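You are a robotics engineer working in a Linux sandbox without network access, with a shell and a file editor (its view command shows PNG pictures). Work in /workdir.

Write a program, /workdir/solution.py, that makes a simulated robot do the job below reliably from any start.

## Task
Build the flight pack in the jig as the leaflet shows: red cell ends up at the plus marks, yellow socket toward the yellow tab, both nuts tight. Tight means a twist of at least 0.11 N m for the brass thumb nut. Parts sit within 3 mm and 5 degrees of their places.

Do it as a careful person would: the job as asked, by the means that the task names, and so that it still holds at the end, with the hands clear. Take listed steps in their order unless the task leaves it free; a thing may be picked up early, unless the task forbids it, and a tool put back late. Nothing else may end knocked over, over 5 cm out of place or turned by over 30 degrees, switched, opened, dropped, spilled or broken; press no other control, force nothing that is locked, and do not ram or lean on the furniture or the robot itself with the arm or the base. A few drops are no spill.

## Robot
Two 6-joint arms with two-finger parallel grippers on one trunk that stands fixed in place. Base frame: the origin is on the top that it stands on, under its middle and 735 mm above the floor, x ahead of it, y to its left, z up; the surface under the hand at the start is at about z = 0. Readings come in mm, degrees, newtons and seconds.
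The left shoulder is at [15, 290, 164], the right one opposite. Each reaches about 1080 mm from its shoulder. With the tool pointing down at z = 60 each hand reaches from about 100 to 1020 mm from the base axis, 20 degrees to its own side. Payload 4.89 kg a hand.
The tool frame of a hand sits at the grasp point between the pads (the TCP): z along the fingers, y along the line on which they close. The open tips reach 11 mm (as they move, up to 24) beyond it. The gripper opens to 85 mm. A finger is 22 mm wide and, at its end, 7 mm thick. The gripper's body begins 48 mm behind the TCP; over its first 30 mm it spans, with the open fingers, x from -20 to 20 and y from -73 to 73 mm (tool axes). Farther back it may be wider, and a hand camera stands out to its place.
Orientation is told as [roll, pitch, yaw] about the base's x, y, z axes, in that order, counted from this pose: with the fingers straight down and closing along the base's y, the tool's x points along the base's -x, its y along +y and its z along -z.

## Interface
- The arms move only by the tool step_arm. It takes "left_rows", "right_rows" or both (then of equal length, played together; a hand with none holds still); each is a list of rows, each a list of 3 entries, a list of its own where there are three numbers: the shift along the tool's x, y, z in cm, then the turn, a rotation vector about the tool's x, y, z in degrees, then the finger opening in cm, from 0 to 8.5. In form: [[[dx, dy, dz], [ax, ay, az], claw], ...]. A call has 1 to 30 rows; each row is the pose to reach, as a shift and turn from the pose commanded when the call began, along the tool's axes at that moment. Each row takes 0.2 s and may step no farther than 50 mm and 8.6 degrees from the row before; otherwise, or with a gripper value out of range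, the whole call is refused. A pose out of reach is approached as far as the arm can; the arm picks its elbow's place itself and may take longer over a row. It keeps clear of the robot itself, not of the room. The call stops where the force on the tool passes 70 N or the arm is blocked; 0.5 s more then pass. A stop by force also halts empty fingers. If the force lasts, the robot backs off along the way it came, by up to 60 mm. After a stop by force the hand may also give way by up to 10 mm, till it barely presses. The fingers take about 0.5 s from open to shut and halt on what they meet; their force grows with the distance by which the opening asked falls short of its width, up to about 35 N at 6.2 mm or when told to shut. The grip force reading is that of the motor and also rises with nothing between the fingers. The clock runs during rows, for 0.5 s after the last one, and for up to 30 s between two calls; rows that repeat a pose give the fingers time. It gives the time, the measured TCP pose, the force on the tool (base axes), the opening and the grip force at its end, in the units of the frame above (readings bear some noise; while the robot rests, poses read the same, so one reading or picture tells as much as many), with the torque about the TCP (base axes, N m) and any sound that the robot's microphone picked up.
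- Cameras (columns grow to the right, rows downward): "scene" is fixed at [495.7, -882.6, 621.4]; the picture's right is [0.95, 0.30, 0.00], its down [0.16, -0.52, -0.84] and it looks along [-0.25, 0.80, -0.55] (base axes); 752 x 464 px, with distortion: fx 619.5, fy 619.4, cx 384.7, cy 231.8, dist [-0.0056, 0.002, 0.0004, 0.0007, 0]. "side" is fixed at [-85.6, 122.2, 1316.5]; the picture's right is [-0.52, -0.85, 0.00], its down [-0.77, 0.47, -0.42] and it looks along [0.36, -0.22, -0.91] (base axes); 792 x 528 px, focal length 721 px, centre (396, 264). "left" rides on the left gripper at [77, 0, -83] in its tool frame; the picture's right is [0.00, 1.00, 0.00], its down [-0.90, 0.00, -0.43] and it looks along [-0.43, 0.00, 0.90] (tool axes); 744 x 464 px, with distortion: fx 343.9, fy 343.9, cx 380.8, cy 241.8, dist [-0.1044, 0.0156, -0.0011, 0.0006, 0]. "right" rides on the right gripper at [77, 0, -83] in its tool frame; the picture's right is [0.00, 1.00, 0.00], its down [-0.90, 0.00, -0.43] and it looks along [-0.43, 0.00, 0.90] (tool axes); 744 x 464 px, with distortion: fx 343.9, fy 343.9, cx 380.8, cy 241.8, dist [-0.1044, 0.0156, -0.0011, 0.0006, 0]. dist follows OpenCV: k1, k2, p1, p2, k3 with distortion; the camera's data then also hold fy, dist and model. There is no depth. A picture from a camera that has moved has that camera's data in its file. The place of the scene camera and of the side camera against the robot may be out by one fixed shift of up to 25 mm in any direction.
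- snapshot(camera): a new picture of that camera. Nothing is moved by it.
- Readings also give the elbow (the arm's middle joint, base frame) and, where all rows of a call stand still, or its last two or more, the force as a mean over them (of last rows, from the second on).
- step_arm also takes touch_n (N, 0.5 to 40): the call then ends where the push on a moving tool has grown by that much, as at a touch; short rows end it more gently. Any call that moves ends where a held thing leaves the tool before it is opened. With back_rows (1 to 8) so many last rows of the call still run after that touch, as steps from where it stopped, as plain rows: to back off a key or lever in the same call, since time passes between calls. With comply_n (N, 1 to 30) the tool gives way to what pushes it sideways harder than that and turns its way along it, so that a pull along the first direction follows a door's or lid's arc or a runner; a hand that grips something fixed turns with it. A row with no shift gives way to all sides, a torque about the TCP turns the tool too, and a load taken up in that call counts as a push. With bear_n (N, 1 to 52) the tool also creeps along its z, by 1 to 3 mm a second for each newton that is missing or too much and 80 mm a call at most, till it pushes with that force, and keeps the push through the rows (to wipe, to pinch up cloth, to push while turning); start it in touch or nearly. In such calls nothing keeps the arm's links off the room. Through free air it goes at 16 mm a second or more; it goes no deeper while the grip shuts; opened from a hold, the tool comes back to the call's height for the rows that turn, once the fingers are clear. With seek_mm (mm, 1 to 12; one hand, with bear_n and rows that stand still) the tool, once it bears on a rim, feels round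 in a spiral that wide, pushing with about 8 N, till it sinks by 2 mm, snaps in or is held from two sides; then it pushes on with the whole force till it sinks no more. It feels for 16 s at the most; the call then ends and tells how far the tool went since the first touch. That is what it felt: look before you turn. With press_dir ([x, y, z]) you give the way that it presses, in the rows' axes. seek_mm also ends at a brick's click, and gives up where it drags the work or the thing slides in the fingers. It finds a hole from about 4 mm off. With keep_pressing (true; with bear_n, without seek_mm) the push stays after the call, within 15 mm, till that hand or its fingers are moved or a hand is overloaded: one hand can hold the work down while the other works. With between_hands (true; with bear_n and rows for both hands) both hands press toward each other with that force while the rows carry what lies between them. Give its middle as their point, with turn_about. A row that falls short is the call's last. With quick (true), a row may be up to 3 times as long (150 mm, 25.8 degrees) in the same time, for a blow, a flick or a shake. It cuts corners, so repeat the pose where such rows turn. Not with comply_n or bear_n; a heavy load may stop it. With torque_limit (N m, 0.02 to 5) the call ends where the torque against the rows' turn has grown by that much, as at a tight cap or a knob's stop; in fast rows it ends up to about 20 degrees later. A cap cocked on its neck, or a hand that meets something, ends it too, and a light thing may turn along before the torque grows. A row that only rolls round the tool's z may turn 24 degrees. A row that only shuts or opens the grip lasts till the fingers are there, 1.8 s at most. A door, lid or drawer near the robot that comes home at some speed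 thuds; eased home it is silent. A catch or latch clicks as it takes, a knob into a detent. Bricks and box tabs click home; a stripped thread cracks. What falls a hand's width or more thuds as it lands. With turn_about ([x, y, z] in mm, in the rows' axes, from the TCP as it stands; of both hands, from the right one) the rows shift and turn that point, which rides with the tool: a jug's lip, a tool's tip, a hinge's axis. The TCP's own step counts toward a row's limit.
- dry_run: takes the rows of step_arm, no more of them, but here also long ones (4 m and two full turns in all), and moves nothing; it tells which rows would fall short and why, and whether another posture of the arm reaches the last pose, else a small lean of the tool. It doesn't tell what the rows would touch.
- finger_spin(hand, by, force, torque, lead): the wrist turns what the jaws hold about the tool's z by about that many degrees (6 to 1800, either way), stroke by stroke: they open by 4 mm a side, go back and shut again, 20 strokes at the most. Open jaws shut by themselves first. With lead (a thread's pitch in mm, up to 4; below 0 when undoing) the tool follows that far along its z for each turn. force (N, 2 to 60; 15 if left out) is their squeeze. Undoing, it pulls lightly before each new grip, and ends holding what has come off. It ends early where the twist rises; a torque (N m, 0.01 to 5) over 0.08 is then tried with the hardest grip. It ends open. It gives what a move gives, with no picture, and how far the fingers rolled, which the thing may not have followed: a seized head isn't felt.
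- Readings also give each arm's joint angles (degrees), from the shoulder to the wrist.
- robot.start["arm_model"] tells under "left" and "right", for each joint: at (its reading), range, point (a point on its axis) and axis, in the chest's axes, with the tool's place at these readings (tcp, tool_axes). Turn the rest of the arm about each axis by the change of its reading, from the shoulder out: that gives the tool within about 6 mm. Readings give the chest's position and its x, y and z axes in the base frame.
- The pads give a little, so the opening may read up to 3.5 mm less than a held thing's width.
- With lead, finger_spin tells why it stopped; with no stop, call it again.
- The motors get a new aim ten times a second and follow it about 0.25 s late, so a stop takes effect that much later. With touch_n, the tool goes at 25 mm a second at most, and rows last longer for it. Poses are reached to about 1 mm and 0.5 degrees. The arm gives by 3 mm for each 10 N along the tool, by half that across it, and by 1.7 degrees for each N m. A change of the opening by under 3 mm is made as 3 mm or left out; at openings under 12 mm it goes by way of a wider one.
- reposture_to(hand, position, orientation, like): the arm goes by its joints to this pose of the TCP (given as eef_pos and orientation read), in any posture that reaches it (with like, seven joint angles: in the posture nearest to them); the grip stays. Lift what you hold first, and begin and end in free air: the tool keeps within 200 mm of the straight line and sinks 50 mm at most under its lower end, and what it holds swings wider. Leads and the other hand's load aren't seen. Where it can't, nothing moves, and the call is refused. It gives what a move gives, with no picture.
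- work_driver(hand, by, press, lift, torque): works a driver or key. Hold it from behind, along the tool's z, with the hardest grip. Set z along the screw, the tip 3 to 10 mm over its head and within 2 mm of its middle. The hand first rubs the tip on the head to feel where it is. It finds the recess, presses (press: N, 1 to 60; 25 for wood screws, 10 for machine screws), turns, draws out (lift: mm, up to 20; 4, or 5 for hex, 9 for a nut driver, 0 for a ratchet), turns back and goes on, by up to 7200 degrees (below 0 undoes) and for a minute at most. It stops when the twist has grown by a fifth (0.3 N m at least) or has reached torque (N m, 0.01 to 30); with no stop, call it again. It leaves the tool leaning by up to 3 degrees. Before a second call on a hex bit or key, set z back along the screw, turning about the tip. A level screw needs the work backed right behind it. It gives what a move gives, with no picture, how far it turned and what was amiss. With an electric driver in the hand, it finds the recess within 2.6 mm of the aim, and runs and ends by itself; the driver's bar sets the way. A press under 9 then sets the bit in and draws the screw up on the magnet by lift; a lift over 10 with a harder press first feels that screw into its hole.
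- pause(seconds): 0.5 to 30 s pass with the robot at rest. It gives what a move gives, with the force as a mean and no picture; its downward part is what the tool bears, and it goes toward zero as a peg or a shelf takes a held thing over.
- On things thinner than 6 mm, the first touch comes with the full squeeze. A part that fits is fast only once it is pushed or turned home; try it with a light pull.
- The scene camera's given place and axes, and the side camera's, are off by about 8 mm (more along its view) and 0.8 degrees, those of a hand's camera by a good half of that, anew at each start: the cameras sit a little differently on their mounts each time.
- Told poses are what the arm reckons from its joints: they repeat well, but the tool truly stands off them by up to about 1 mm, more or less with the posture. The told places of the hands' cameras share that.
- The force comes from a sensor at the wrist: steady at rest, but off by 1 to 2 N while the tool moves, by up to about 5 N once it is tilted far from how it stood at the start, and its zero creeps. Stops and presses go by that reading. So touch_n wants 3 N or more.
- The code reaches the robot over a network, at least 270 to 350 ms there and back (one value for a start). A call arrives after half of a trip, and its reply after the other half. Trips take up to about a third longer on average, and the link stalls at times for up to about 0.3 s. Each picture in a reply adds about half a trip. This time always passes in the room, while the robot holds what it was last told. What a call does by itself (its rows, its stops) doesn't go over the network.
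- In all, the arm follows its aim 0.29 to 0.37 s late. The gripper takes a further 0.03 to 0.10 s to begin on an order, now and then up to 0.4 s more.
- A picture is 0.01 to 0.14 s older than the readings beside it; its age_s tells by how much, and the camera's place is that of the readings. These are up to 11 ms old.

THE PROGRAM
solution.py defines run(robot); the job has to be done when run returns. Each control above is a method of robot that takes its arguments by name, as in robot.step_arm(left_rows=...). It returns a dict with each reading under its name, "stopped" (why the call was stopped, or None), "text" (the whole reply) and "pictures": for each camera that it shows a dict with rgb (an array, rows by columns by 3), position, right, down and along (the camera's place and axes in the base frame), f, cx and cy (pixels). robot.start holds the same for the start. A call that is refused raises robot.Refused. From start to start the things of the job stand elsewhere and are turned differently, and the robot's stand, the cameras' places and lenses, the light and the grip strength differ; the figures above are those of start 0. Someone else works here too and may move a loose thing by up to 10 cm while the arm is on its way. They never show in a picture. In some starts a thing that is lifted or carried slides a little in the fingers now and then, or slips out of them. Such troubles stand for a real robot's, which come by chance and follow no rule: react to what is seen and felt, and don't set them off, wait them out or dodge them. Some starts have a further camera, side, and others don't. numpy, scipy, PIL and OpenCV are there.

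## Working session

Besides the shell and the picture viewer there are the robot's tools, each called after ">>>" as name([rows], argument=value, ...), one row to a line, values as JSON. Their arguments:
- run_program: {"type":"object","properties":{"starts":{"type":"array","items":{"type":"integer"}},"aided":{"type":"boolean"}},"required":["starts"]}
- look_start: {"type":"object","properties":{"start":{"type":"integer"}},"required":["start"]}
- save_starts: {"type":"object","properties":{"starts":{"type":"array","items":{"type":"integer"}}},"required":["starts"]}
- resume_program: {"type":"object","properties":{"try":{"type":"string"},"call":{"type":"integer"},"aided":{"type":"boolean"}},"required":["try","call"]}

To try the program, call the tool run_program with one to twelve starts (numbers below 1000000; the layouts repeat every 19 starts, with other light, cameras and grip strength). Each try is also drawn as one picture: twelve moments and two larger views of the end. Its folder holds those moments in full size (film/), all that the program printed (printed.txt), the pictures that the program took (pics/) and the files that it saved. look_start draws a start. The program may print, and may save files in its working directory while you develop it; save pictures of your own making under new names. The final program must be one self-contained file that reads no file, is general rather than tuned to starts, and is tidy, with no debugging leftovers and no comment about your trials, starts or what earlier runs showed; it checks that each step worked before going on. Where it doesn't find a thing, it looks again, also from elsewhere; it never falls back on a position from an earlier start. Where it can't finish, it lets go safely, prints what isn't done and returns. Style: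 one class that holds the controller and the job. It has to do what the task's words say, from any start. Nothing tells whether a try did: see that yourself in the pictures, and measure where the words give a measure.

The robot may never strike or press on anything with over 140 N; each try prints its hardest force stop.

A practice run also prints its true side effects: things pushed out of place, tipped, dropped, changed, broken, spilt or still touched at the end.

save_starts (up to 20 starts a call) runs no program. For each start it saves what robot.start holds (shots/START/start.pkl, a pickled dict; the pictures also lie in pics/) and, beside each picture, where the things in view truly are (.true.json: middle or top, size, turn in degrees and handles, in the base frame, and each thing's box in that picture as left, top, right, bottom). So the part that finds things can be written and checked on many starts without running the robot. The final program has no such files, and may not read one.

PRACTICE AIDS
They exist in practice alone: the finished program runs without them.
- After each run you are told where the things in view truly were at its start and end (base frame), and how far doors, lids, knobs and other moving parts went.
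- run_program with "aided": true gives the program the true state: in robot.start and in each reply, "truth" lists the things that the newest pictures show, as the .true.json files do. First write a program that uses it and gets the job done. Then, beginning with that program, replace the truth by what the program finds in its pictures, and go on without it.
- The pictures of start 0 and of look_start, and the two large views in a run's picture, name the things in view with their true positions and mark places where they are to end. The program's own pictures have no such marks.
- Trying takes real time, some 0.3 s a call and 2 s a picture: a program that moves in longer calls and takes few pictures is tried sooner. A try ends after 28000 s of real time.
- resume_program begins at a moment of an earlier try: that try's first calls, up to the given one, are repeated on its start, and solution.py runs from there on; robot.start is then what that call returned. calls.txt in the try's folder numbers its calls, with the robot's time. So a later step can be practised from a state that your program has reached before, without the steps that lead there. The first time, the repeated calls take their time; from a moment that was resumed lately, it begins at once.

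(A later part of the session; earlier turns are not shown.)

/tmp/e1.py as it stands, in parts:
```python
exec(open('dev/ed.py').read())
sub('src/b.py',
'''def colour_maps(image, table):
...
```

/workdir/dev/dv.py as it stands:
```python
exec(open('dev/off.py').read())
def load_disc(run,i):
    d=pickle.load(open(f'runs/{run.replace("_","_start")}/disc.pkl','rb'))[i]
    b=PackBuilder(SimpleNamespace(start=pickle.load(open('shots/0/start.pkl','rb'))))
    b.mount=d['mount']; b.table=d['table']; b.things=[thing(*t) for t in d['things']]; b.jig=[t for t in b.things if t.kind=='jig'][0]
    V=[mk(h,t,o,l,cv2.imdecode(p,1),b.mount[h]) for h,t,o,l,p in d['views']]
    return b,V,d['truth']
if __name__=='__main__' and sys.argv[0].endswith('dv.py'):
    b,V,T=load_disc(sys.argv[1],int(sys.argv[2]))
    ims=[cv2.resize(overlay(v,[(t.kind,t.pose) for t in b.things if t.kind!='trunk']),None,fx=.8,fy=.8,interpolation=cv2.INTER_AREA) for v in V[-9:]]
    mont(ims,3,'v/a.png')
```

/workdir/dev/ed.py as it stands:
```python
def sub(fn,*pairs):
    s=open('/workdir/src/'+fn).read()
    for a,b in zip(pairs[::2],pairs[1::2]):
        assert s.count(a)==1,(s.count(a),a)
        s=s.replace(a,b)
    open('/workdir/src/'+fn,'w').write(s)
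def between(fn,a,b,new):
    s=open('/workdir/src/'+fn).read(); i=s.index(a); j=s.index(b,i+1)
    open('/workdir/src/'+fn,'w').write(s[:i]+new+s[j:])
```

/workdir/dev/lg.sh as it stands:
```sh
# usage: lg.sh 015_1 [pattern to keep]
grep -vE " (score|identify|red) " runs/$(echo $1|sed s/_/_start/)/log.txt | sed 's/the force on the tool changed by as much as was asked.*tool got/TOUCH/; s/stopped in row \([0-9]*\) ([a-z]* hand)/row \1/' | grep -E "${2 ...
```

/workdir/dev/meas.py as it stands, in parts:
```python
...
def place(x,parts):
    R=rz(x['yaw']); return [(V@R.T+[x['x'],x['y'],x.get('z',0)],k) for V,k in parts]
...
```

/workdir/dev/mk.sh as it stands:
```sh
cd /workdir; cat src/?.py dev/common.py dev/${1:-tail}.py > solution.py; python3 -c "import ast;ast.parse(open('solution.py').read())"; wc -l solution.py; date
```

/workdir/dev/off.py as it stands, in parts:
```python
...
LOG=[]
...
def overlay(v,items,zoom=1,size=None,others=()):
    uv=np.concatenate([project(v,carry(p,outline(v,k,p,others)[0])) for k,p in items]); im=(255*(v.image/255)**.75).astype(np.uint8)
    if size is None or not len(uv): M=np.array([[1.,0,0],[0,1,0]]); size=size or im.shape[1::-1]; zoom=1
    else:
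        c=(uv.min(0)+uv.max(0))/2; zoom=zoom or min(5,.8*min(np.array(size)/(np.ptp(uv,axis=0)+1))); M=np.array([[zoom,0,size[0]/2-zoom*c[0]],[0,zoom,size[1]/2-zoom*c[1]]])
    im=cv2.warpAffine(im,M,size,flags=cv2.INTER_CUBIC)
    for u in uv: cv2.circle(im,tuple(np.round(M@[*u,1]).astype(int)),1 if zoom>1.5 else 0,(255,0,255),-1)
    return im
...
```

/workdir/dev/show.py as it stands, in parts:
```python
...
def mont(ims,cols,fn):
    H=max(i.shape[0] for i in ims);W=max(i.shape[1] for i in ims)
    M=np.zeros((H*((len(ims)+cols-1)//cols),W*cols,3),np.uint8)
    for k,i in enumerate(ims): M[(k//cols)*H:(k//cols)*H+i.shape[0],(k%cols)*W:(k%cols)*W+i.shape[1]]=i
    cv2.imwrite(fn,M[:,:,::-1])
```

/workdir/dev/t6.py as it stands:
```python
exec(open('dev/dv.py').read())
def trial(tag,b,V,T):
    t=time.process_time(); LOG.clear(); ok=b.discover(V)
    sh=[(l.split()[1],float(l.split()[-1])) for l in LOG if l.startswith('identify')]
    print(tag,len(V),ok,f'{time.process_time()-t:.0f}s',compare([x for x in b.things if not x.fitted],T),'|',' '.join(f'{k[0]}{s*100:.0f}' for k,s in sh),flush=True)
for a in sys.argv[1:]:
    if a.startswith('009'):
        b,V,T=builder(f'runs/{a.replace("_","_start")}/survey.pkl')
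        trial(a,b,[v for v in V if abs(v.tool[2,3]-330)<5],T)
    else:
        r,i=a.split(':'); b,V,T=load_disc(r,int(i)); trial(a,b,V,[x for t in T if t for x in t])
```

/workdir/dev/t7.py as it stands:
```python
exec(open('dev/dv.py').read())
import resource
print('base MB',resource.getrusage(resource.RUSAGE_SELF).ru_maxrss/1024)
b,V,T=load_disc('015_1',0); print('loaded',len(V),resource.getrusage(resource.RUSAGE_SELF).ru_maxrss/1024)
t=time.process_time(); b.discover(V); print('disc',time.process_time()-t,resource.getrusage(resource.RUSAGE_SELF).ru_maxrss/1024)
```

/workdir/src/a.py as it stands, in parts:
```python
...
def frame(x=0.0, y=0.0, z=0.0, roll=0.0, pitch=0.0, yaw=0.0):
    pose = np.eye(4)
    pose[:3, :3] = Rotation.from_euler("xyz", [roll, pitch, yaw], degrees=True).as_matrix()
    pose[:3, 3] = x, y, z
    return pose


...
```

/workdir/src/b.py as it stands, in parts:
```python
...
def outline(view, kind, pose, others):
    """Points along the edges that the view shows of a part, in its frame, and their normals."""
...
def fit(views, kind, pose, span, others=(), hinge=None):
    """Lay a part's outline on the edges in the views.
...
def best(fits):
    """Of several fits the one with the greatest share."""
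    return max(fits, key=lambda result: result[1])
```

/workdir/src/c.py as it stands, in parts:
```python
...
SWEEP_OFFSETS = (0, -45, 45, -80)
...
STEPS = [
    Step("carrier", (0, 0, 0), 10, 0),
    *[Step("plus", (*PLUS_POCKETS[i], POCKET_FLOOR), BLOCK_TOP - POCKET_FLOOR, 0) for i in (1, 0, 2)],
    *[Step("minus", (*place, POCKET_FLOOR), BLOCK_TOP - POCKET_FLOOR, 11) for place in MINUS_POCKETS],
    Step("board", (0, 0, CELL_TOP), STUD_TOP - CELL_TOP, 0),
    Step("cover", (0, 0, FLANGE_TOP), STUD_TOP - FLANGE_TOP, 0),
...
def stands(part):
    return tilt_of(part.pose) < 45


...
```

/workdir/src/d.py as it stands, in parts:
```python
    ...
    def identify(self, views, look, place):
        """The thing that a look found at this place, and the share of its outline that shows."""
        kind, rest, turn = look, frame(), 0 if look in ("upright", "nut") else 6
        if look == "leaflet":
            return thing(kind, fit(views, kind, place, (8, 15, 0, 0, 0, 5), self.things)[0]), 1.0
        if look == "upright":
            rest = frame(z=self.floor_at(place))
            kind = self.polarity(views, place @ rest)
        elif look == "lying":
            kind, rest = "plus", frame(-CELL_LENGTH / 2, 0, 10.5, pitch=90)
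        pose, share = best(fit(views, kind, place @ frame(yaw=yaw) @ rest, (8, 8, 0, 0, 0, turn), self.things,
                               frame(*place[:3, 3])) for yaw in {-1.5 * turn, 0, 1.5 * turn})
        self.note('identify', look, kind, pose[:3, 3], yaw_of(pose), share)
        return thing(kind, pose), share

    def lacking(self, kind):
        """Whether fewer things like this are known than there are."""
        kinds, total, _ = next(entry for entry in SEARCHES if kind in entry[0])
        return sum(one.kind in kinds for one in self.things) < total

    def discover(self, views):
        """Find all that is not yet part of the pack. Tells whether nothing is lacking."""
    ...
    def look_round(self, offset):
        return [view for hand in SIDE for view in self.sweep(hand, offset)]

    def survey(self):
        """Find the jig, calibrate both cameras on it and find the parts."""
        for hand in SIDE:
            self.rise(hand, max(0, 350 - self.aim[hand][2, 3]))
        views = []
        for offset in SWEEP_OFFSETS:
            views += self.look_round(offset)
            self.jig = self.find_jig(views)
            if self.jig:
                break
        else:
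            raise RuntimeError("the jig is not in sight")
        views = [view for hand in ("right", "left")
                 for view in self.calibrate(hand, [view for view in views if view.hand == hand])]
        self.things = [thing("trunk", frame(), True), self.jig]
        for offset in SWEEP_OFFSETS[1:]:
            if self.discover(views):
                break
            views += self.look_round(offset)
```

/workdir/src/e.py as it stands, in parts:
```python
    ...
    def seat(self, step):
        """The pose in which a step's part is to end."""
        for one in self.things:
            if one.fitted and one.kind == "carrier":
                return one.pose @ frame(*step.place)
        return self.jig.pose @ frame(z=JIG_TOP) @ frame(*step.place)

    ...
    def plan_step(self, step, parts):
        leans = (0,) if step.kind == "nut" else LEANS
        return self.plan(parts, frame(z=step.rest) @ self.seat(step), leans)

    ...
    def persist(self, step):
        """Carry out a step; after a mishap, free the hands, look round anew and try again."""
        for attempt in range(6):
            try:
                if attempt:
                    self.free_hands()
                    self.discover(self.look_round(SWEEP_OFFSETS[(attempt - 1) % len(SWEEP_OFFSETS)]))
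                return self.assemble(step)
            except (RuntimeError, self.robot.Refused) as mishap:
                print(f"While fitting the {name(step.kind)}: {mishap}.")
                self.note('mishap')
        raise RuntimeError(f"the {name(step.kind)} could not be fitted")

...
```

```bash
cd /workdir && sed -i "s#sub('src/#sub('#" /tmp/e1.py && python3 /tmp/e1.py; sed -i 's/b.paint(\[mk(\*v,b.mount\[v\[0\]\]) for v in d\[.views.\]\])/[mk(*v,b.mount[v[0]]) for v in d["views"]]/' dev/off.py; grep -n paint dev/*.py src/*.py; python3 dev/t7.py; cat > dev/t8.py <<'E'
exec(open('dev/dv.py').read())
import cProfile,pstats
b,V,T=load_disc('015_1',0)
b.take_over=lambda h:None; b.in_reach=lambda h,g:True
pr=cProfile.Profile(); pr.enable()
b.discover(V)
pr.disable(); pstats.Stats(pr).sort_stats('cumtime').print_stats(14)
pr=cProfile.Profile(); pr.enable()
for st in STEPS:
    t=time.process_time()
    p=b.plan_step(st,[o for o in b.things if o.kind==st.kind and stands(o) and not o.fitted])
    print(st.kind,p and (p.hand,p.lean,round(p.cost,1)),round(time.process_time()-t,1))
    if p: p.part.pose,p.part.fitted=b.seat(st),True
pr.disable(); pstats.Stats(pr).sort_stats('cumtime').print_stats(16)
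E
python3 dev/t8.py | grep -v '^$' | cut -c1-130
```

```text
dev/t2.py:4:    V=old(f'runs/007_start{s}/views.pkl'); paint(V)
base MB 100.7578125
loaded 18 208.734375
disc 43.352743726 288.73046875
         5005360 function calls (4996346 primitive calls) in 34.724 seconds
   Ordered by: cumulative time
   List reduced from 276 to 14 due to restriction <14>
   ncalls  tottime  percall  cumtime  percall filename:lineno(function)
        1    0.010    0.010   34.724   34.724 <string>:812(discover)
       22    0.003    0.000   18.774    0.853 <string>:792(identify)
       42    1.530    0.036   18.682    0.445 <string>:437(fit)
     1999    0.001    0.000   17.994    0.009 {built-in method builtins.max}
       19    0.000    0.000   17.993    0.947 <string>:473(best)
       58    0.006    0.000   17.992    0.310 <string>:802(<genexpr>)
      168    0.207    0.001   16.098    0.096 <string>:421(edge_evidence)
        8    0.356    0.045   14.852    1.856 <string>:346(search)
     3024    1.642    0.001   12.849    0.004 <string>:365(outline)
     1112    9.647    0.009    9.647    0.009 {filter2D}
    44297    3.522    0.000    4.921    0.000 <string>:102(hides)
       23    0.714    0.031    3.628    0.158 <string>:328(plan)
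    28148    1.412    0.000    3.317    0.000 <string>:223(project)
   261028    2.729    0.000    2.729    0.000 {method 'reduce' of 'numpy.ufunc' objects}
carrier ('right', 0, np.float64(20.9)) 0.3
plus ('left', 0, np.float64(19.2)) 2.1
plus ('left', 0, np.float64(31.4)) 1.2
plus None 0.0
minus ('left', 0, np.float64(27.2)) 5.2
minus ('right', -12, np.float64(23.7)) 3.3
minus ('right', -12, np.float64(24.5)) 1.5
board ('right', 0, np.float64(21.5)) 0.2
cover ('right', 0, np.float64(20.3)) 0.1
nut ('right', 0, np.float64(18.8)) 2.0
nut ('right', 0, np.float64(28.0)) 1.5
         1777981 function calls (1777921 primitive calls) in 17.395 seconds
   Ordered by: cumulative time
   List reduced from 200 to 16 due to restriction <16>
   ncalls  tottime  percall  cumtime  percall filename:lineno(function)
       11    0.005    0.000   17.391    1.581 <string>:1032(plan_step)
       11    0.008    0.001   17.385    1.580 <string>:928(plan)
     4211    0.145    0.000   17.366    0.004 <string>:910(ways_to_move)
     5540    0.040    0.000   12.202    0.002 <string>:887(room)
     5603    5.308    0.001   11.802    0.002 <string>:213(clearance)
       15    0.032    0.002    4.552    0.303 <string>:896(ways_to_place)
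    85813    3.944    0.000    3.944    0.000 {method 'reduce' of 'numpy.ufunc' objects}
     4712    0.118    0.000    2.709    0.001 <string>:878(strain)
    10398    2.079    0.000    2.085    0.000 <string>:28(carry)
     5603    0.016    0.000    1.911    0.000 {method 'all' of 'numpy.ndarray' objects}
     4712    0.613    0.000    1.803    0.000 <string>:551(posture)
    27705    0.970    0.000    1.366    0.000 <string>:21(frame)
     3597    0.113    0.000    1.160    0.000 <string>:868(grip_for)
     4375    0.178    0.000    0.779    0.000 <string>:681(shoulder_is_clear)
```

```bash
cd /workdir && cat > dev/t9.py <<'E'
exec(open('dev/dv.py').read())
b,V,T=load_disc('015_11',4)
b.discover(V)
print('\n'.join(l for l in LOG if 'carrier' in l))
print([ (x['centre'],x['yaw'],x['tilt']) for t in T if t for x in t if 'carrier' in x['name']][:1])
x=[x for t in T if t for x in t if 'carrier' in x['name']][0]
P=frame(*x['centre'][:2],yaw=x['yaw'])@frame(-5.5)
print(fit(V,'carrier',P,(2,2,0,0,0,1),b.things)[1],[ (round(fit([v],'carrier',P,(2,2,0,0,0,1),b.things)[1],2),len(outline(v,'carrier',P,b.things)[0])) for v in V])
ims=[overlay(v,[('carrier',P)],3,(440,400)) for v in V if len(outline(v,'carrier',P,b.things)[0])>20]
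mont(ims,4,'v/a.png')
E
python3 dev/t9.py
```

```text
score [('carrier', 0.82), ('carrier', 0.56), ('carrier', 0.53)]
identify carrier carrier [ 170.59 -305.72    0.  ] 158.95 0.36
identify carrier carrier [  69.  -499.7   -0. ] 76.11 0.18
identify carrier carrier [  92.21 -368.96    0.  ] -20.57 0.17
[([169.0, -306.0, 49.0], 158.0, 0)]
0.6609257265877287 [(np.float64(0.6), 364), (0.0, 0), (0.0, 0), (np.float64(0.69), 285), (np.float64(0.64), 368), (np.float64(0.82), 356), (np.float64(0.77), 204), (np.float64(0.7), 288)]
```

View /workdir/v/a.png

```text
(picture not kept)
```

```bash
cd /workdir && cat > /tmp/e2.py <<'E'
exec(open('dev/ed.py').read())
sub('d.py',
'''        kind, rest, turn = look, frame(), 0 if look in ("upright", "nut") else 6
''','''        kind, rest, turn = look, frame(), 0 if look in ("upright", "nut") else 12
''',
'''        pose, share = best(fit(views, kind, place @ frame(yaw=yaw) @ rest, (8, 8, 0, 0, 0, turn), self.things,
                               frame(*place[:3, 3])) for yaw in {-1.5 * turn, 0, 1.5 * turn})
''','''        pose = place @ rest
        for scale in (1, 0.5, 0.25) if turn else (0.7,):
            pose, share = fit(views, kind, pose, np.array((12, 12, 0, 0, 0, turn)) * scale, self.things,
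                              frame(*(pose @ inv(rest))[:3, 3]))
''',
'''        for offset in SWEEP_OFFSETS[1:]:
            if self.discover(views):
                break
            views += self.look_round(offset)
''','''        self.take_stock(views, SWEEP_OFFSETS[1:])
''',
'''    def survey(self):
''','''    def take_stock(self, views, offsets):
        """Find the parts in these views, and look from further places while one is lacking."""
        for offset in offsets:
            if self.discover(views):
                return
            views = views + self.look_round(offset)
        self.discover(views)

    def survey(self):
''')
sub('e.py','''                    self.discover(self.look_round(SWEEP_OFFSETS[(attempt - 1) % len(SWEEP_OFFSETS)]))
''','''                    offsets = np.roll(SWEEP_OFFSETS, 1 - attempt)
                    self.take_stock(self.look_round(offsets[0]), offsets[1:3])
''')
E
python3 /tmp/e2.py; (python3 dev/t6.py 015_11:0 015_11:2 015_11:4 015_1:0 015_0:0 > /tmp/o1 2>&1 &  python3 dev/t6.py $(ls -d runs/009_* | sed 's#runs/##; s/start//' | head -6) > /tmp/o2 2>&1; wait); cat /tmp/o1 /tmp/o2 | cut -c1-330
```

```text
015_11:0 18 True 40s leaf:5/0 stan:1/0 carr:1/1 cove:1/-0 boar:1/0 plus:1 plus:1 plus:0 minu:0 minu:1 minu:0 nut:1 nut:0 | s65 c58 c23 c21 c77 c37 b72 l91 l87 u84 u75 u72 u74 u29 u31 l31 u24 n85 n82
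015_11:2 8 True 34s leaf:3/0 stan:1/-0 carr:1/-0 cove:1/-0 boar:1/0 plus:1 plus:1 minu:0 minu:0 plus:1 minu:1 nut:1 nut:0 | s68 c72 c21 c9 c90 c43 b85 b42 l92 l91 u77 u36 u75 u86 u44 u35 u84 u32 l22 l33 n92 n88
015_11:4 8 True 31s leaf:7/0 stan:1/0 carr:1/-0 cove:1/-0 boar:1/0 plus:1 minu:1 plus:1 minu:0 minu:1 plus:1 nut:0 nut:0 | s68 c67 c17 c23 c93 c44 b75 l89 l91 u80 u79 u34 u24 u90 u81 l29 u38 u47 u42 u24 n88 n81
015_1:0 18 True 41s leaf:2/-0 stan:0/0 carr:0/-0 cove:0/-0 boar:1/-0 plus:1 plus:1 plus:1 minu:1 minu:1 minu:2 nut:0 nut:1 | s66 c70 c17 c14 c78 c42 b83 l82 u88 u88 u75 u73 u62 u27 l29 u28 l32 n88 n83
015_0:0 18 True 40s leaf:2/0 stan:0/-0 carr:1/-0 cove:1/-0 boar:1/0 plus:1 plus:1 plus:1 minu:0 minu:1 minu:1 nut:1 nut:1 | s61 c71 c23 c12 c74 c37 b80 u80 u84 u81 u74 u71 u70 l37 l38 u31 n88 n90
009_0 8 True 27s leaf:1/0 stan:0/-0 carr:1/-0 cove:1/-0 boar:0/0 plus:1 plus:1 plus:1 minu:1 minu:1 minu:1 nut:1 nut:1 | s66 c80 c20 c15 c92 c50 b90 u84 u82 u90 u74 u72 u72 n97 n95 n0
009_1 8 True 29s leaf:6/-0 stan:1/-0 carr:1/-0 cove:0/-0 boar:1/-0 plus:1 plus:1 minu:0 plus:1 minu:1 minu:1 nut:1 nut:1 | s69 c79 c19 c22 c88 c49 b87 l85 u78 u91 u30 u78 u80 u78 l31 u23 n90 n80 n0
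009_11 8 True 31s leaf:2/0 stan:1/-0 carr:1/0 cove:1/-0 boar:0/0 plus:1 plus:0 plus:1 minu:0 minu:1 minu:0 nut:1 nut:0 | s70 c70 c17 c20 c90 c45 b88 b40 l92 l93 u92 u85 u31 u36 u34 u77 u25 u76 u24 n94 n91
009_12 8 True 31s leaf:1/0 stand? carr:0/0 cove:1/0 boar:1/0 plus:1 plus:1 plus:1 minu:1 minu:1 minu:1 nut:1 nut:0 | s74 c82 c23 c24 c95 c56 b88 b54 l93 l96 u91 u81 u28 u24 u32 u24 u75 l34 u76 n89 n91
009_14 8 True 26s leaf:3/-0 stan:0/0 carr:0/-0 cove:1/0 boar:0/-0 plus:1 plus:0 plus:0 minu:1 minu:1 minu:0 nut:1 nut:0 | s65 c77 c20 c18 c82 c41 b70 b50 u86 u85 u78 u74 u77 u90 l26 l20 u23 n75 n87
009_15 8 True 28s leaf:2/-0 stan:0/0 carr:0/0 cove:0/-0 boar:0/-0 plus:1 plus:1 plus:0 minu:0 minu:1 minu:1 nut:1 nut:1 | s65 c83 c22 c18 c81 c39 b87 u91 u89 u82 u74 u74 u72 u30 l23 l36 l27 n81 n86
```

```bash
cd /workdir && sh dev/mk.sh
```

```text
1277 solution.py
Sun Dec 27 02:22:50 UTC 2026
```

>>> run_program(starts=[11,2,4,5,7], aided=true)

```text
start 11: the program ran to its end; ended at 186 s after 88 calls; force stops 0; side effects: flight carrier is still touched; picture: runs/017_start11/film.png
truly, at the start (base frame, mm): black cell carrier middle [158.0, -301.0, 49.0], turned 157.0 degrees; green contact board middle [494.0, -152.0, 8.0], turned -46.0 degrees; orange pack cover middle [478.0, -306.0, 38.0], turned -91.0 degrees; green lithium cell middle [344.0, 279.0, 10.0], turned -2.0 degrees; green lithium cell middle [325.0, 166.0, 40.0], turned -45.0 degrees; green lithium cell middle [487.0, 176.0, 35.0], turned 63.0 degrees; green lithium cell middle [321.0, 114.0, 40.0], turned 55.0 degrees; green lithium cell middle [380.0, 276.0, 10.0], turned -1.0 degrees; green lithium cell middle [381.0, 109.0, 40.0], turned 155.0 degrees; brass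 thumb nut middle [316.0, -76.0, 9.0], turned -80.0 degrees; brass thumb nut middle [247.0, -15.0, 9.0], turned -167.0 degrees; blue cell stand middle [355.0, 164.0, 12.0], turned -95.0 degrees; leaflet middle [701.0, -30.0, 133.0], turned -94.0 degrees
truly, at the end (base frame, mm): black cell carrier middle [149.0, -292.0, 216.0], turned 158.0 degrees; green contact board middle [494.0, -152.0, 8.0], turned -46.0 degrees; orange pack cover middle [478.0, -306.0, 38.0], turned -91.0 degrees; green lithium cell middle [344.0, 279.0, 10.0], turned -2.0 degrees; green lithium cell middle [325.0, 166.0, 40.0], turned -45.0 degrees; green lithium cell middle [487.0, 176.0, 35.0], turned 63.0 degrees; green lithium cell middle [321.0, 114.0, 40.0], turned 55.0 degrees; green lithium cell middle [380.0, 276.0, 10.0], turned -1.0 degrees; green lithium cell middle [381.0, 109.0, 40.0], turned 155.0 degrees; brass thumb nut middle [316.0, -76.0, 9.0], turned -80.0 degrees; brass thumb nut middle [247.0, -15.0, 9.0], turned -167.0 degrees
While fitting the carrier: the left hand did not get to its place.
While fitting the carrier: the left hand did not get to its place.
While fitting the carrier: the left hand did not get to its place.
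While fitting the carrier: the left hand did not get to its place.
While fitting the carrier: the left hand did not get to its place.
While fitting the carrier: the left hand did not get to its place.
Stopped because the carrier could not be fitted. Not fitted: carrier, red-up cell, red-up cell, red-up cell, red-down cell, red-down cell, red-down cell, board, cover, nut, nut.
The hands could not be drawn back all the way: the left hand did not get to its place.

start 2: the program ran to its end; ended at 1034 s after 319 calls; force stops 0; side effects: none; picture: runs/017_start2/film.png
truly, at the start (base frame, mm): black cell carrier middle [253.0, -118.0, 49.0], turned 7.0 degrees; green contact board middle [227.0, -223.0, 8.0], turned 70.0 degrees; orange pack cover middle [548.0, -292.0, 38.0], turned 173.0 degrees; green lithium cell middle [221.0, 408.0, 35.0], turned 132.0 degrees; green lithium cell middle [217.0, 292.0, 40.0], turned -50.0 degrees; green lithium cell middle [276.0, 281.0, 40.0], turned 0.0 degrees; green lithium cell middle [207.0, 241.0, 40.0], turned 50.0 degrees; green lithium cell middle [473.0, 413.0, 35.0], turned -58.0 degrees; green lithium cell middle [267.0, 230.0, 40.0], turned 150.0 degrees; brass thumb nut middle [276.0, 36.0, 9.0], turned 171.0 degrees; brass thumb nut middle [320.0, -49.0, 9.0], turned 70.0 degrees; leaflet middle [609.0, 157.0, 133.0], turned -87.0 degrees
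truly, at the end (base frame, mm): black cell carrier middle [380.0, 44.0, 61.0], turned -91.0 degrees; green contact board middle [380.0, 50.0, 95.0], turned -90.0 degrees; orange pack cover middle [380.0, 50.0, 61.0], turned -91.0 degrees; green lithium cell middle [368.0, 27.0, 52.0], turned 117.0 degrees; green lithium cell middle [368.0, 50.0, 52.0], turned -138.0 degrees; green lithium cell middle [392.0, 50.0, 52.0], turned -46.0 degrees; green lithium cell middle [391.0, 26.0, 52.0], turned -12.0 degrees; green lithium cell middle [369.0, 73.0, 52.0], turned -149.0 degrees; green lithium cell middle [392.0, 73.0, 52.0], turned 139.0 degrees; brass thumb nut middle [380.0, 93.0, 108.0], turned 153.0 degrees; brass thumb nut middle [380.0, 6.0, 108.0], turned 45.0 degrees
The pack is built and both nuts are tight.

start 4: the program ran to its end; ended at 932 s after 296 calls; force stops 0; side effects: none; picture: runs/017_start4/film.png
truly, at the start (base frame, mm): black cell carrier middle [108.0, -136.0, 49.0], turned -88.0 degrees; green contact board middle [292.0, -225.0, 8.0], turned 132.0 degrees; orange pack cover middle [469.0, -186.0, 38.0], turned 135.0 degrees; green lithium cell middle [426.0, 334.0, 35.0], turned 106.0 degrees; green lithium cell middle [270.0, 183.0, 40.0], turned -25.0 degrees; green lithium cell middle [524.0, 139.0, 35.0], turned -49.0 degrees; green lithium cell middle [284.0, 133.0, 40.0], turned 75.0 degrees; green lithium cell middle [403.0, 239.0, 35.0], turned -155.0 degrees; green lithium cell middle [342.0, 148.0, 40.0], turned 175.0 degrees; brass thumb nut middle [215.0, 38.0, 9.0], turned 98.0 degrees; brass thumb nut middle [247.0, -107.0, 9.0], turned -56.0 degrees; leaflet middle [675.0, -12.0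, 133.0], turned -88.0 degrees; blue cell stand middle [299.0, 191.0, 12.0], turned -75.0 degrees
truly, at the end (base frame, mm): black cell carrier middle [380.0, -55.0, 61.0], turned -91.0 degrees; green contact board middle [380.0, -50.0, 95.0], turned -91.0 degrees; orange pack cover middle [380.0, -50.0, 61.0], turned -91.0 degrees; green lithium cell middle [392.0, -50.0, 52.0], turned 60.0 degrees; green lithium cell middle [392.0, -27.0, 52.0], turned -37.0 degrees; green lithium cell middle [368.0, -73.0, 52.0], turned -139.0 degrees; green lithium cell middle [368.0, -50.0, 52.0], turned 56.0 degrees; green lithium cell middle [368.0, -27.0, 52.0], turned 145.0 degrees; green lithium cell middle [391.0, -73.0, 52.0], turned 131.0 degrees; brass thumb nut middle [380.0, -93.0, 108.0], turned 39.0 degrees; brass thumb nut middle [380.0, -6.0, 108.0], turned -92.0 degrees
The pack is built and both nuts are tight.

start 5: the program ran to its end; ended at 1209 s after 397 calls; force stops 0; side effects: none; picture: runs/017_start5/film.png
truly, at the start (base frame, mm): black cell carrier middle [123.0, -185.0, 49.0], turned -167.0 degrees; green contact board middle [433.0, -153.0, 8.0], turned -17.0 degrees; orange pack cover middle [282.0, -183.0, 38.0], turned -89.0 degrees; green lithium cell middle [254.0, 445.0, 35.0], turned -128.0 degrees; green lithium cell middle [233.0, 299.0, 40.0], turned -38.0 degrees; green lithium cell middle [478.0, 361.0, 35.0], turned 130.0 degrees; green lithium cell middle [235.0, 247.0, 40.0], turned 62.0 degrees; green lithium cell middle [360.0, 359.0, 35.0], turned -48.0 degrees; green lithium cell middle [295.0, 249.0, 40.0], turned 162.0 degrees; brass thumb nut middle [195.0, 107.0, 9.0], turned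 -155.0 degrees; brass thumb nut middle [315.0, 61.0, 9.0], turned -136.0 degrees; leaflet middle [650.0, 4.0, 133.0], turned -79.0 degrees; blue cell stand middle [263.0, 300.0, 12.0], turned -88.0 degrees
truly, at the end (base frame, mm): black cell carrier middle [380.0, 44.0, 61.0], turned -91.0 degrees; green contact board middle [380.0, 50.0, 95.0], turned -91.0 degrees; orange pack cover middle [380.0, 50.0, 61.0], turned -91.0 degrees; green lithium cell middle [369.0, 73.0, 52.0], turned 142.0 degrees; green lithium cell middle [391.0, 27.0, 52.0], turned 56.0 degrees; green lithium cell middle [392.0, 50.0, 52.0], turned 72.0 degrees; green lithium cell middle [369.0, 50.0, 52.0], turned 33.0 degrees; green lithium cell middle [368.0, 27.0, 52.0], turned 1.0 degrees; green lithium cell middle [392.0, 73.0, 52.0], turned 144.0 degrees; brass thumb nut middle [380.0, 93.0, 108.0], turned -165.0 degrees; brass thumb nut middle [380.0, 6.0, 108.0], turned 155.0 degrees
While fitting the red-up cell: the left hand was stopped: stopped in row 6 (left hand): the held thing left the tool; the commanded pose is now the measured one.
While fitting the red-up cell: the left hand was stopped: stopped in row 21 (left hand): the held thing left the tool; the commanded pose is now the measured one.
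The pack is built and both nuts are tight.

start 7: the program ran to its end; ended at 1006 s after 319 calls; force stops 0; side effects: none; picture: runs/017_start7/film.png
truly, at the start (base frame, mm): black cell carrier middle [202.0, 81.0, 49.0], turned 126.0 degrees; green contact board middle [371.0, -157.0, 8.0], turned 155.0 degrees; orange pack cover middle [570.0, -241.0, 38.0], turned -62.0 degrees; green lithium cell middle [278.0, 325.0, 40.0], turned -126.0 degrees; green lithium cell middle [247.0, 282.0, 40.0], turned -76.0 degrees; green lithium cell middle [434.0, 179.0, 35.0], turned 72.0 degrees; green lithium cell middle [217.0, 240.0, 40.0], turned 24.0 degrees; green lithium cell middle [493.0, 299.0, 35.0], turned -59.0 degrees; green lithium cell middle [265.0, 205.0, 40.0], turned 124.0 degrees; brass thumb nut middle [386.0, 180.0, 9.0], turned 17.0 degrees; brass thumb nut middle [313.0, 144.0, 9.0], turned 53.0 degrees; leaflet middle [694.0, 132.0, 133.0], turned -85.0 degrees; blue cell stand middle [271.0, 265.0, 12.0], turned -126.0 degrees
truly, at the end (base frame, mm): black cell carrier middle [380.0, 44.0, 61.0], turned -91.0 degrees; green contact board middle [380.0, 50.0, 95.0], turned -90.0 degrees; orange pack cover middle [380.0, 50.0, 61.0], turned -90.0 degrees; green lithium cell middle [368.0, 27.0, 52.0], turned 113.0 degrees; green lithium cell middle [368.0, 50.0, 52.0], turned 177.0 degrees; green lithium cell middle [391.0, 50.0, 52.0], turned 42.0 degrees; green lithium cell middle [391.0, 27.0, 52.0], turned -41.0 degrees; green lithium cell middle [368.0, 73.0, 52.0], turned -134.0 degrees; green lithium cell middle [392.0, 73.0, 52.0], turned 112.0 degrees; brass thumb nut middle [380.0, 6.0, 108.0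], turned -45.0 degrees; brass thumb nut middle [380.0, 93.0, 108.0], turned 33.0 degrees
While fitting the nut: the nut is not where it was seen.
The pack is built and both nuts are tight.
```

```bash
cd /workdir; sh dev/lg.sh 017_11 . 260 | head -50; tail -25 runs/017_start11/calls.txt | cut -c1-200
```

```text
30 63s cal right [ -0.29  -1.53   1.87   0.09  -0.23  -0.15 379.98 -49.82 -90.01] 9 0.63
42 98s cal left [ -2.35   2.77  -4.    -0.06  -0.06   0.02 379.79 -50.48 -90.06] 9 0.5
42 98s discovered 0 leaflet(608,-19,-4) stand(355,164,85) carrier(162,-303,157) cover(477,-305,-91) board(495,-152,-46) plus(379,241,-94,lying) plus(343,244,-73,lying) plus(487,176,0) minus(321,114,0) minus(381,109,-0) minus(326,166,0) nut(247,-16,0) nut(316,-
42 98s == carrier
71 147s plan carrier left [ 162.24 -302.94    0.  ] lean 45 open 65.0 cost 98.93 15 to [ 200. -280.    0.]
74 159s sight carrier #0 0.82 [-0.47 -0.15 -0.    0.    0.   -0.18]
75 166s feel left 0.12 None [-0.4, 0.4, -0.1] [-0.07, -0.04, 0.05] [ 0.34 -0.02  0.09  0.    0.    0.2 ]
76 166s sight carrier #1 0.86 [ 0.12  0.09  0.    0.   -0.    0.06]
77 170s feel left 0.22 None [0.0, 0.3, -0.1] [-0.07, 0.0, 0.06] [ 0.23 -0.09  0.16  0.    0.    0.15]
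78 170s sight carrier #2 0.82 [-0.21  0.04  0.   -0.    0.   -0.05]
79 173s closed 49.1 28.5 [-0.1, 0.3, 0.2]
81 177s MISHAP RuntimeError: the left hand did not get to its place ['persist', 'assemble', 'fetch', 'rearrange', 'put_down', 'travel', 'rise', 'shift', 'glide']
82 178s MISHAP RuntimeError: the left hand did not get to its place ['persist', 'free_hands', 'put_down', 'travel', 'rise', 'shift', 'glide']
83 179s MISHAP RuntimeError: the left hand did not get to its place ['persist', 'free_hands', 'put_down', 'travel', 'rise', 'shift', 'glide']
85 182s MISHAP RuntimeError: the left hand did not get to its place ['persist', 'free_hands', 'put_down', 'travel', 'glide']
86 183s MISHAP RuntimeError: the left hand did not get to its place ['persist', 'free_hands', 'put_down', 'travel', 'glide']
87 185s MISHAP RuntimeError: the left hand did not get to its place ['persist', 'free_hands', 'put_down', 'travel', 'glide']
64 140.1 s dry_run
65 140.4 s dry_run
66 140.8 s dry_run
67 141.2 s dry_run
68 147.1 s step_arm
69 147.5 s dry_run
70 147.9 s dry_run
71 148.3 s dry_run
72 153.7 s step_arm
73 158.9 s step_arm
74 159.2 s snapshot
75 165.9 s step_arm
76 166.2 s snapshot
77 169.8 s step_arm
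78 170.2 s snapshot
79 172.6 s step_arm
80 174.0 s step_arm
81 176.7 s step_arm
82 178.2 s step_arm
83 179.4 s step_arm
84 180.9 s step_arm
85 182.2 s step_arm
86 183.4 s step_arm
87 184.6 s step_arm
88 186.0 s step_arm
```

```bash
cd /workdir && sh dev/lg.sh 017_5 . 220 | sed -n '1,95p'
```

```text
30 62s cal right [  2.45  -3.68  -4.15  -0.2    0.1   -0.   380.01  49.97 -90.06] 8 0.66
41 95s cal left [  1.58  -4.61  -0.02   0.11  -0.2    0.03 379.93  50.05 -90.06] 9 0.74
41 95s discovered 0 leaflet(558,-21,11) stand(263,300,92) carrier(128,-184,-167) cover(282,-183,-90) board(433,-153,-17) plus(478,361,-0) plus(360,359,-0) plus(255,445,0) minus(235,247,-0) minus(295,249,0) minus(234,298,
41 95s == carrier
43 130s plan carrier right [ 128.1  -183.66    0.  ] lean 0 open 65.0 cost 22.63 1 to [379.93  50.05  12.  ]
45 135s sight carrier #0 0.71 [ 0.43  0.64 -0.   -0.    0.   -0.16]
46 142s feel right 0.2 None [0.0, 0.3, 0.2] [-0.04, 0.0, 0.02] [ 0.04 -0.11  0.15  0.17  0.13  0.25]
47 142s sight carrier #1 0.72 [ 0.25  0.06 -0.    0.    0.   -0.07]
48 145s feel right 0.2 None [0.8, 0.3, 0.7] [-0.04, 0.12, 0.0] [-0.25  0.08  0.15  0.14  0.22 -0.15]
49 145s sight carrier #2 0.79 [-0.04 -0.04 -0.   -0.    0.    0.03]
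50 149s closed 49.2 23.7 [0.5, 0.3, 0.2]
54 157s held carrier #3 0.72 [-0.02  0.16 -0.19  0.02  0.06  0.  ]
54 157s shares 0.72 0.72
55 165s feel right -0.08 None [0.3, 0.7, -0.4] [-0.1, 0.06, 0.01] [-0.14  0.11 -0.06 -0.06 -0.08  0.04]
56 165s pack jig #4 0.68 [-0.28  0.19 -0.   -0.   -0.    0.04]
57 167s feel right -0.37 None [-0.2, 0.2, -0.9] [-0.03, -0.04, 0.0] [ 0.27 -0.03 -0.31 -0.05 -0.08  0.02]
58 169s feel right 2.92 None [-1.0, -0.9, 5.1] [-0.07, 0.1, 0.01] [ 0.35  0.43  2.38 -0.1   0.07  0.02]
60 170s held carrier #5 0.72 [-0.09  0.06  0.21 -0.03  0.21 -0.04]
60 170s shares 0.72 0.72
60 170s off [-0.33  0.15  0.23 -0.27 -0.11 -0.02]
63 175s check carrier #6 0.69 [-0.14  0.13 -0.36 -0.04 -0.03 -0.03]
63 175s == plus
65 186s plan plus left [360.03 359.12   0.  ] lean 0 open 37.0 cost 18.25 1 to [391.24  50.24  17.  ]
67 190s sight plus #7 0.66 [-0.34  0.4  -0.    0.   -0.   -0.  ]
68 194s feel left 0.0 None [0.3, -0.4, 0.5] [0.06, 0.04, 0.04] [ 0.33 -0.1   0.    0.02  0.31  0.1 ]
69 194s sight plus #8 0.64 [-0.3  -0.06 -0.    0.   -0.   -0.  ]
70 198s feel left 0.3 None [0.6, -0.2, -0.3] [0.01, 0.07, 0.04] [0.19 0.1  0.25 0.04 0.21 0.1 ]
71 198s sight plus #9 0.69 [-0.1   0.06 -0.    0.    0.    0.  ]
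72 200s closed 21.1 24.0 [0.7, -0.3, 0.0]
75 206s reply left heard: thud | row 6: the held thing left the tool; the commanded pose is now the measured one [386.9 314.5 206.3] 0.0
75 206s MISHAP RuntimeError: the left hand was stopped: row 6: the held thing left the tool; the commanded pose is now the measured one ['persist', 'assemble', 'insert', 'travel', 'glide']
92 234s discovered 1 leaflet(557,-15,11) stand(263,301,92) cover(282,-183,-89) board(433,-153,-17) plus(377,346,-169,lying) minus(235,248,-0) minus(233,300,0) plus(478,361,-0) minus(295,249,0) plus(254,445,-0) nut(195,10
94 262s plan plus left [478.1  361.42  -0.  ] lean 0 open 37.0 cost 19.47 1 to [391.24  50.24  17.  ]
96 266s sight plus #10 0.73 [-0.4  -0.54 -0.    0.   -0.   -0.  ]
97 270s feel left 0.41 None [0.7, -0.1, 0.0] [0.0, 0.08, 0.03] [ 0.21  0.42  0.29 -0.03  0.02  0.18]
98 270s sight plus #11 0.68 [-0.35  0.19 -0.    0.   -0.   -0.  ]
99 274s feel left -0.2 None [0.6, 0.0, 0.1] [-0.01, 0.08, 0.04] [-0.1   0.24 -0.17 -0.01 -0.01  0.18]
100 274s sight plus #12 0.65 [-0.06 -0.12 -0.    0.   -0.   -0.  ]
101 276s closed 21.1 23.8 [0.3, 0.1, 0.7]
105 285s held plus #13 0.86 [ 1.27 -0.39 -1.73 -0.23  0.01 -0.  ]
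105 285s shares 0.69 0.86
106 291s feel left 0.27 None [0.1, -0.1, -0.4] [0.02, 0.01, 0.05] [ 0.16  0.13  0.16 -0.2   0.22  0.01]
107 291s pack jig #14 0.84 [ 0.28  0.08 -0.    0.    0.    0.  ]
107 291s pack carrier #15 0.78 [-0.23 -0.   -0.    0.   -0.    0.04]
108 293s feel left 0.19 None [0.4, 0.1, -0.4] [-0.02, 0.05, 0.02] [-0.04 -0.29  0.1  -0.21  0.22 -0.03]
109 296s feel left 1.57 None [0.3, 0.2, 3.2] [0.04, 0.19, 0.06] [ 0.13 -0.08  1.26 -0.18  0.21 -0.03]
111 297s held plus #16 0.85 [ 0.44  0.14 -0.06  0.   -0.4   0.  ]
111 297s shares 0.85 0.86
111 297s off [ 0.52 -0.38 -1.39 -0.5  -0.05 -0.03]
114 301s check plus #17 0.9 [-0.35 -0.22 -1.06  0.01 -0.04  0.01]
114 301s == plus
115 301s plan plus left [254.34 445.42   0.  ] lean 12 open 37.0 cost 30.31 1 to [368.08  73.51  17.  ]
117 308s sight plus #18 0.7 [-0.38 -0.07 -0.    0.   -0.   -0.  ]
118 313s feel left -0.46 None [-0.1, -0.2, 0.3] [0.01, 0.01, 0.02] [ 0.25  0.11 -0.33  0.22 -0.03 -0.21]
119 313s sight plus #19 0.63 [-0.06  0.11 -0.    0.   -0.   -0.  ]
120 316s feel left 0.04 None [0.2, -0.3, 0.1] [0.01, 0.05, 0.01] [ 0.05 -0.14  0.01  0.2  -0.04 -0.23]
121 316s sight plus #20 0.65 [-0.24 -0.27 -0.    0.   -0.   -0.  ]
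122 318s closed 20.7 23.4 [0.2, -0.6, 0.6]
127 331s held plus #21 0.71 [-1.13 -0.23 -0.43 -0.05  1.03  0.  ]
127 331s shares 0.71 0.73
128 337s feel left 0.2 None [0.6, 0.0, -0.2] [-0.03, 0.06, 0.07] [0.05 0.03 0.16 0.09 0.16 0.09]
129 337s pack jig #22 0.74 [-0.14 -0.01  0.   -0.   -0.   -0.03]
129 337s pack carrier #23 0.69 [-0.2   0.21 -0.   -0.   -0.    0.06]
130 340s feel left 0.4 None [0.2, -0.1, 0.2] [-0.05, -0.01, 0.03] [-0.13  0.15  0.32  0.09  0.16  0.11]
131 342s feel left 2.5 None [-0.8, 0.1, 6.1] [0.03, 0.11, 0.07] [ 0.28 -0.18  2.03  0.13  0.17  0.1 ]
133 344s held plus #24 0.71 [-0.57 -0.05  0.34 -0.01  0.51 -0.  ]
133 344s shares 0.71 0.77
133 344s off [ 0.13  0.29 -0.06  0.57  0.31  0.11]
136 348s check plus #25 0.81 [ 0.12 -0.59  1.24  0.14  0.02 -0.01]
136 348s == plus
137 348s plan plus left [376.71 346.38  10.5 ] lean -45 open 37.0 cost 87.98 1 to [400. 280.   0.]
139 355s sight plus #26 0.88 [-0.82 -0.63 -0.   -0.    0.   -0.44]
140 363s feel left -0.38 None [-0.2, -0.7, 0.7] [0.13, 0.02, -0.08] [ 0.46 -0.07 -0.29  0.13  0.01  0.34]
141 363s sight plus #27 0.92 [ 0.04  0.12 -0.   -0.    0.    0.01]
142 366s feel left 0.32 None [0.1, -0.8, 0.5] [0.13, 0.08, -0.1] [-0.1  -0.31  0.24  0.19 -0.05  0.21]
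143 366s sight plus #28 0.89 [-0.14 -0.23 -0.   -0.    0.    0.12]
144 368s closed 20.7 23.9 [0.1, -0.6, 0.8]
147 377s reply left heard: thud | row 21: the held thing left the tool; the commanded pose is now the measured one [397.8 312.3 202.9] 0.0
147 377s MISHAP RuntimeError: the left hand was stopped: row 21: the held thing left the tool; the commanded pose is now the measured one ['persist', 'assemble', 'fetch', 'rearrange', 'put_down', 'travel', 'glide']
164 407s discovered 2 leaflet(557,-16,11) stand(263,300,92) cover(282,-183,-89) board(433,-153,-17) plus(373,282,142,lying) minus(235,247,-0) minus(233,299,0) minus(295,249,-0) nut(195,108,0) nut(315,61,0)
166 432s plan plus left [373.27 281.78  10.5 ] lean -60 open 37.0 cost 101.75 1 to [400. 280.   0.]
168 436s sight plus #29 0.83 [-0.43  0.04 -0.    0.    0.    0.04]
169 444s feel left 0.1 None [-0.5, -0.4, 1.1] [-0.04, -0.11, -0.03] [ 0.2  -0.03  0.08 -0.04 -0.07  0.14]
170 444s sight plus #30 0.71 [-0.16  0.18  0.   -0.   -0.    0.47]
171 447s feel left 0.1 None [-0.4, -1.0, 0.8] [0.06, -0.1, -0.03] [-0.12  0.08  0.09 -0.05 -0.09 -0.29]
172 447s sight plus #31 0.71 [-0.38 -0.28 -0.    0.    0.   -0.01]
173 450s closed 21.1 23.6 [-0.5, -1.2, 1.0]
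177 467s reply left row 29: TOUCH [412.5 293.3  63.4] 21.1
177 467s feel left 1.38 row 29: the force on the tool changed by as muc [-0.6, -1.2, 2.5] [0.18, -0.02, -0.13] [-0.55 -0.24 -0.    0.19  0.04 -0.04]
181 472s plan plus left [400. 280.   0.] lean 0 open 37.0 cost 24.89 1 to [367.99  27.31  17.  ]
184 483s sight plus #32 0.63 [-0.43  0.26 -0.    0.   -0.   -0.  ]
185 487s feel left -0.1 None [0.4, 0.0, 0.6] [-0.02, 0.05, 0.03] [-0.14  0.36 -0.08 -0.    0.17 -0.08]
186 487s sight plus #33 0.64 [-0.32  0.32 -0.    0.   -0.   -0.  ]
187 490s feel left 0.5 None [0.3, 0.0, 0.3] [0.01, 0.06, 0.02] [ 0.39  0.01  0.42  0.    0.18 -0.09]
188 490s sight plus #34 0.72 [-0.01 -0.17 -0.    0.   -0.    0.  ]
```

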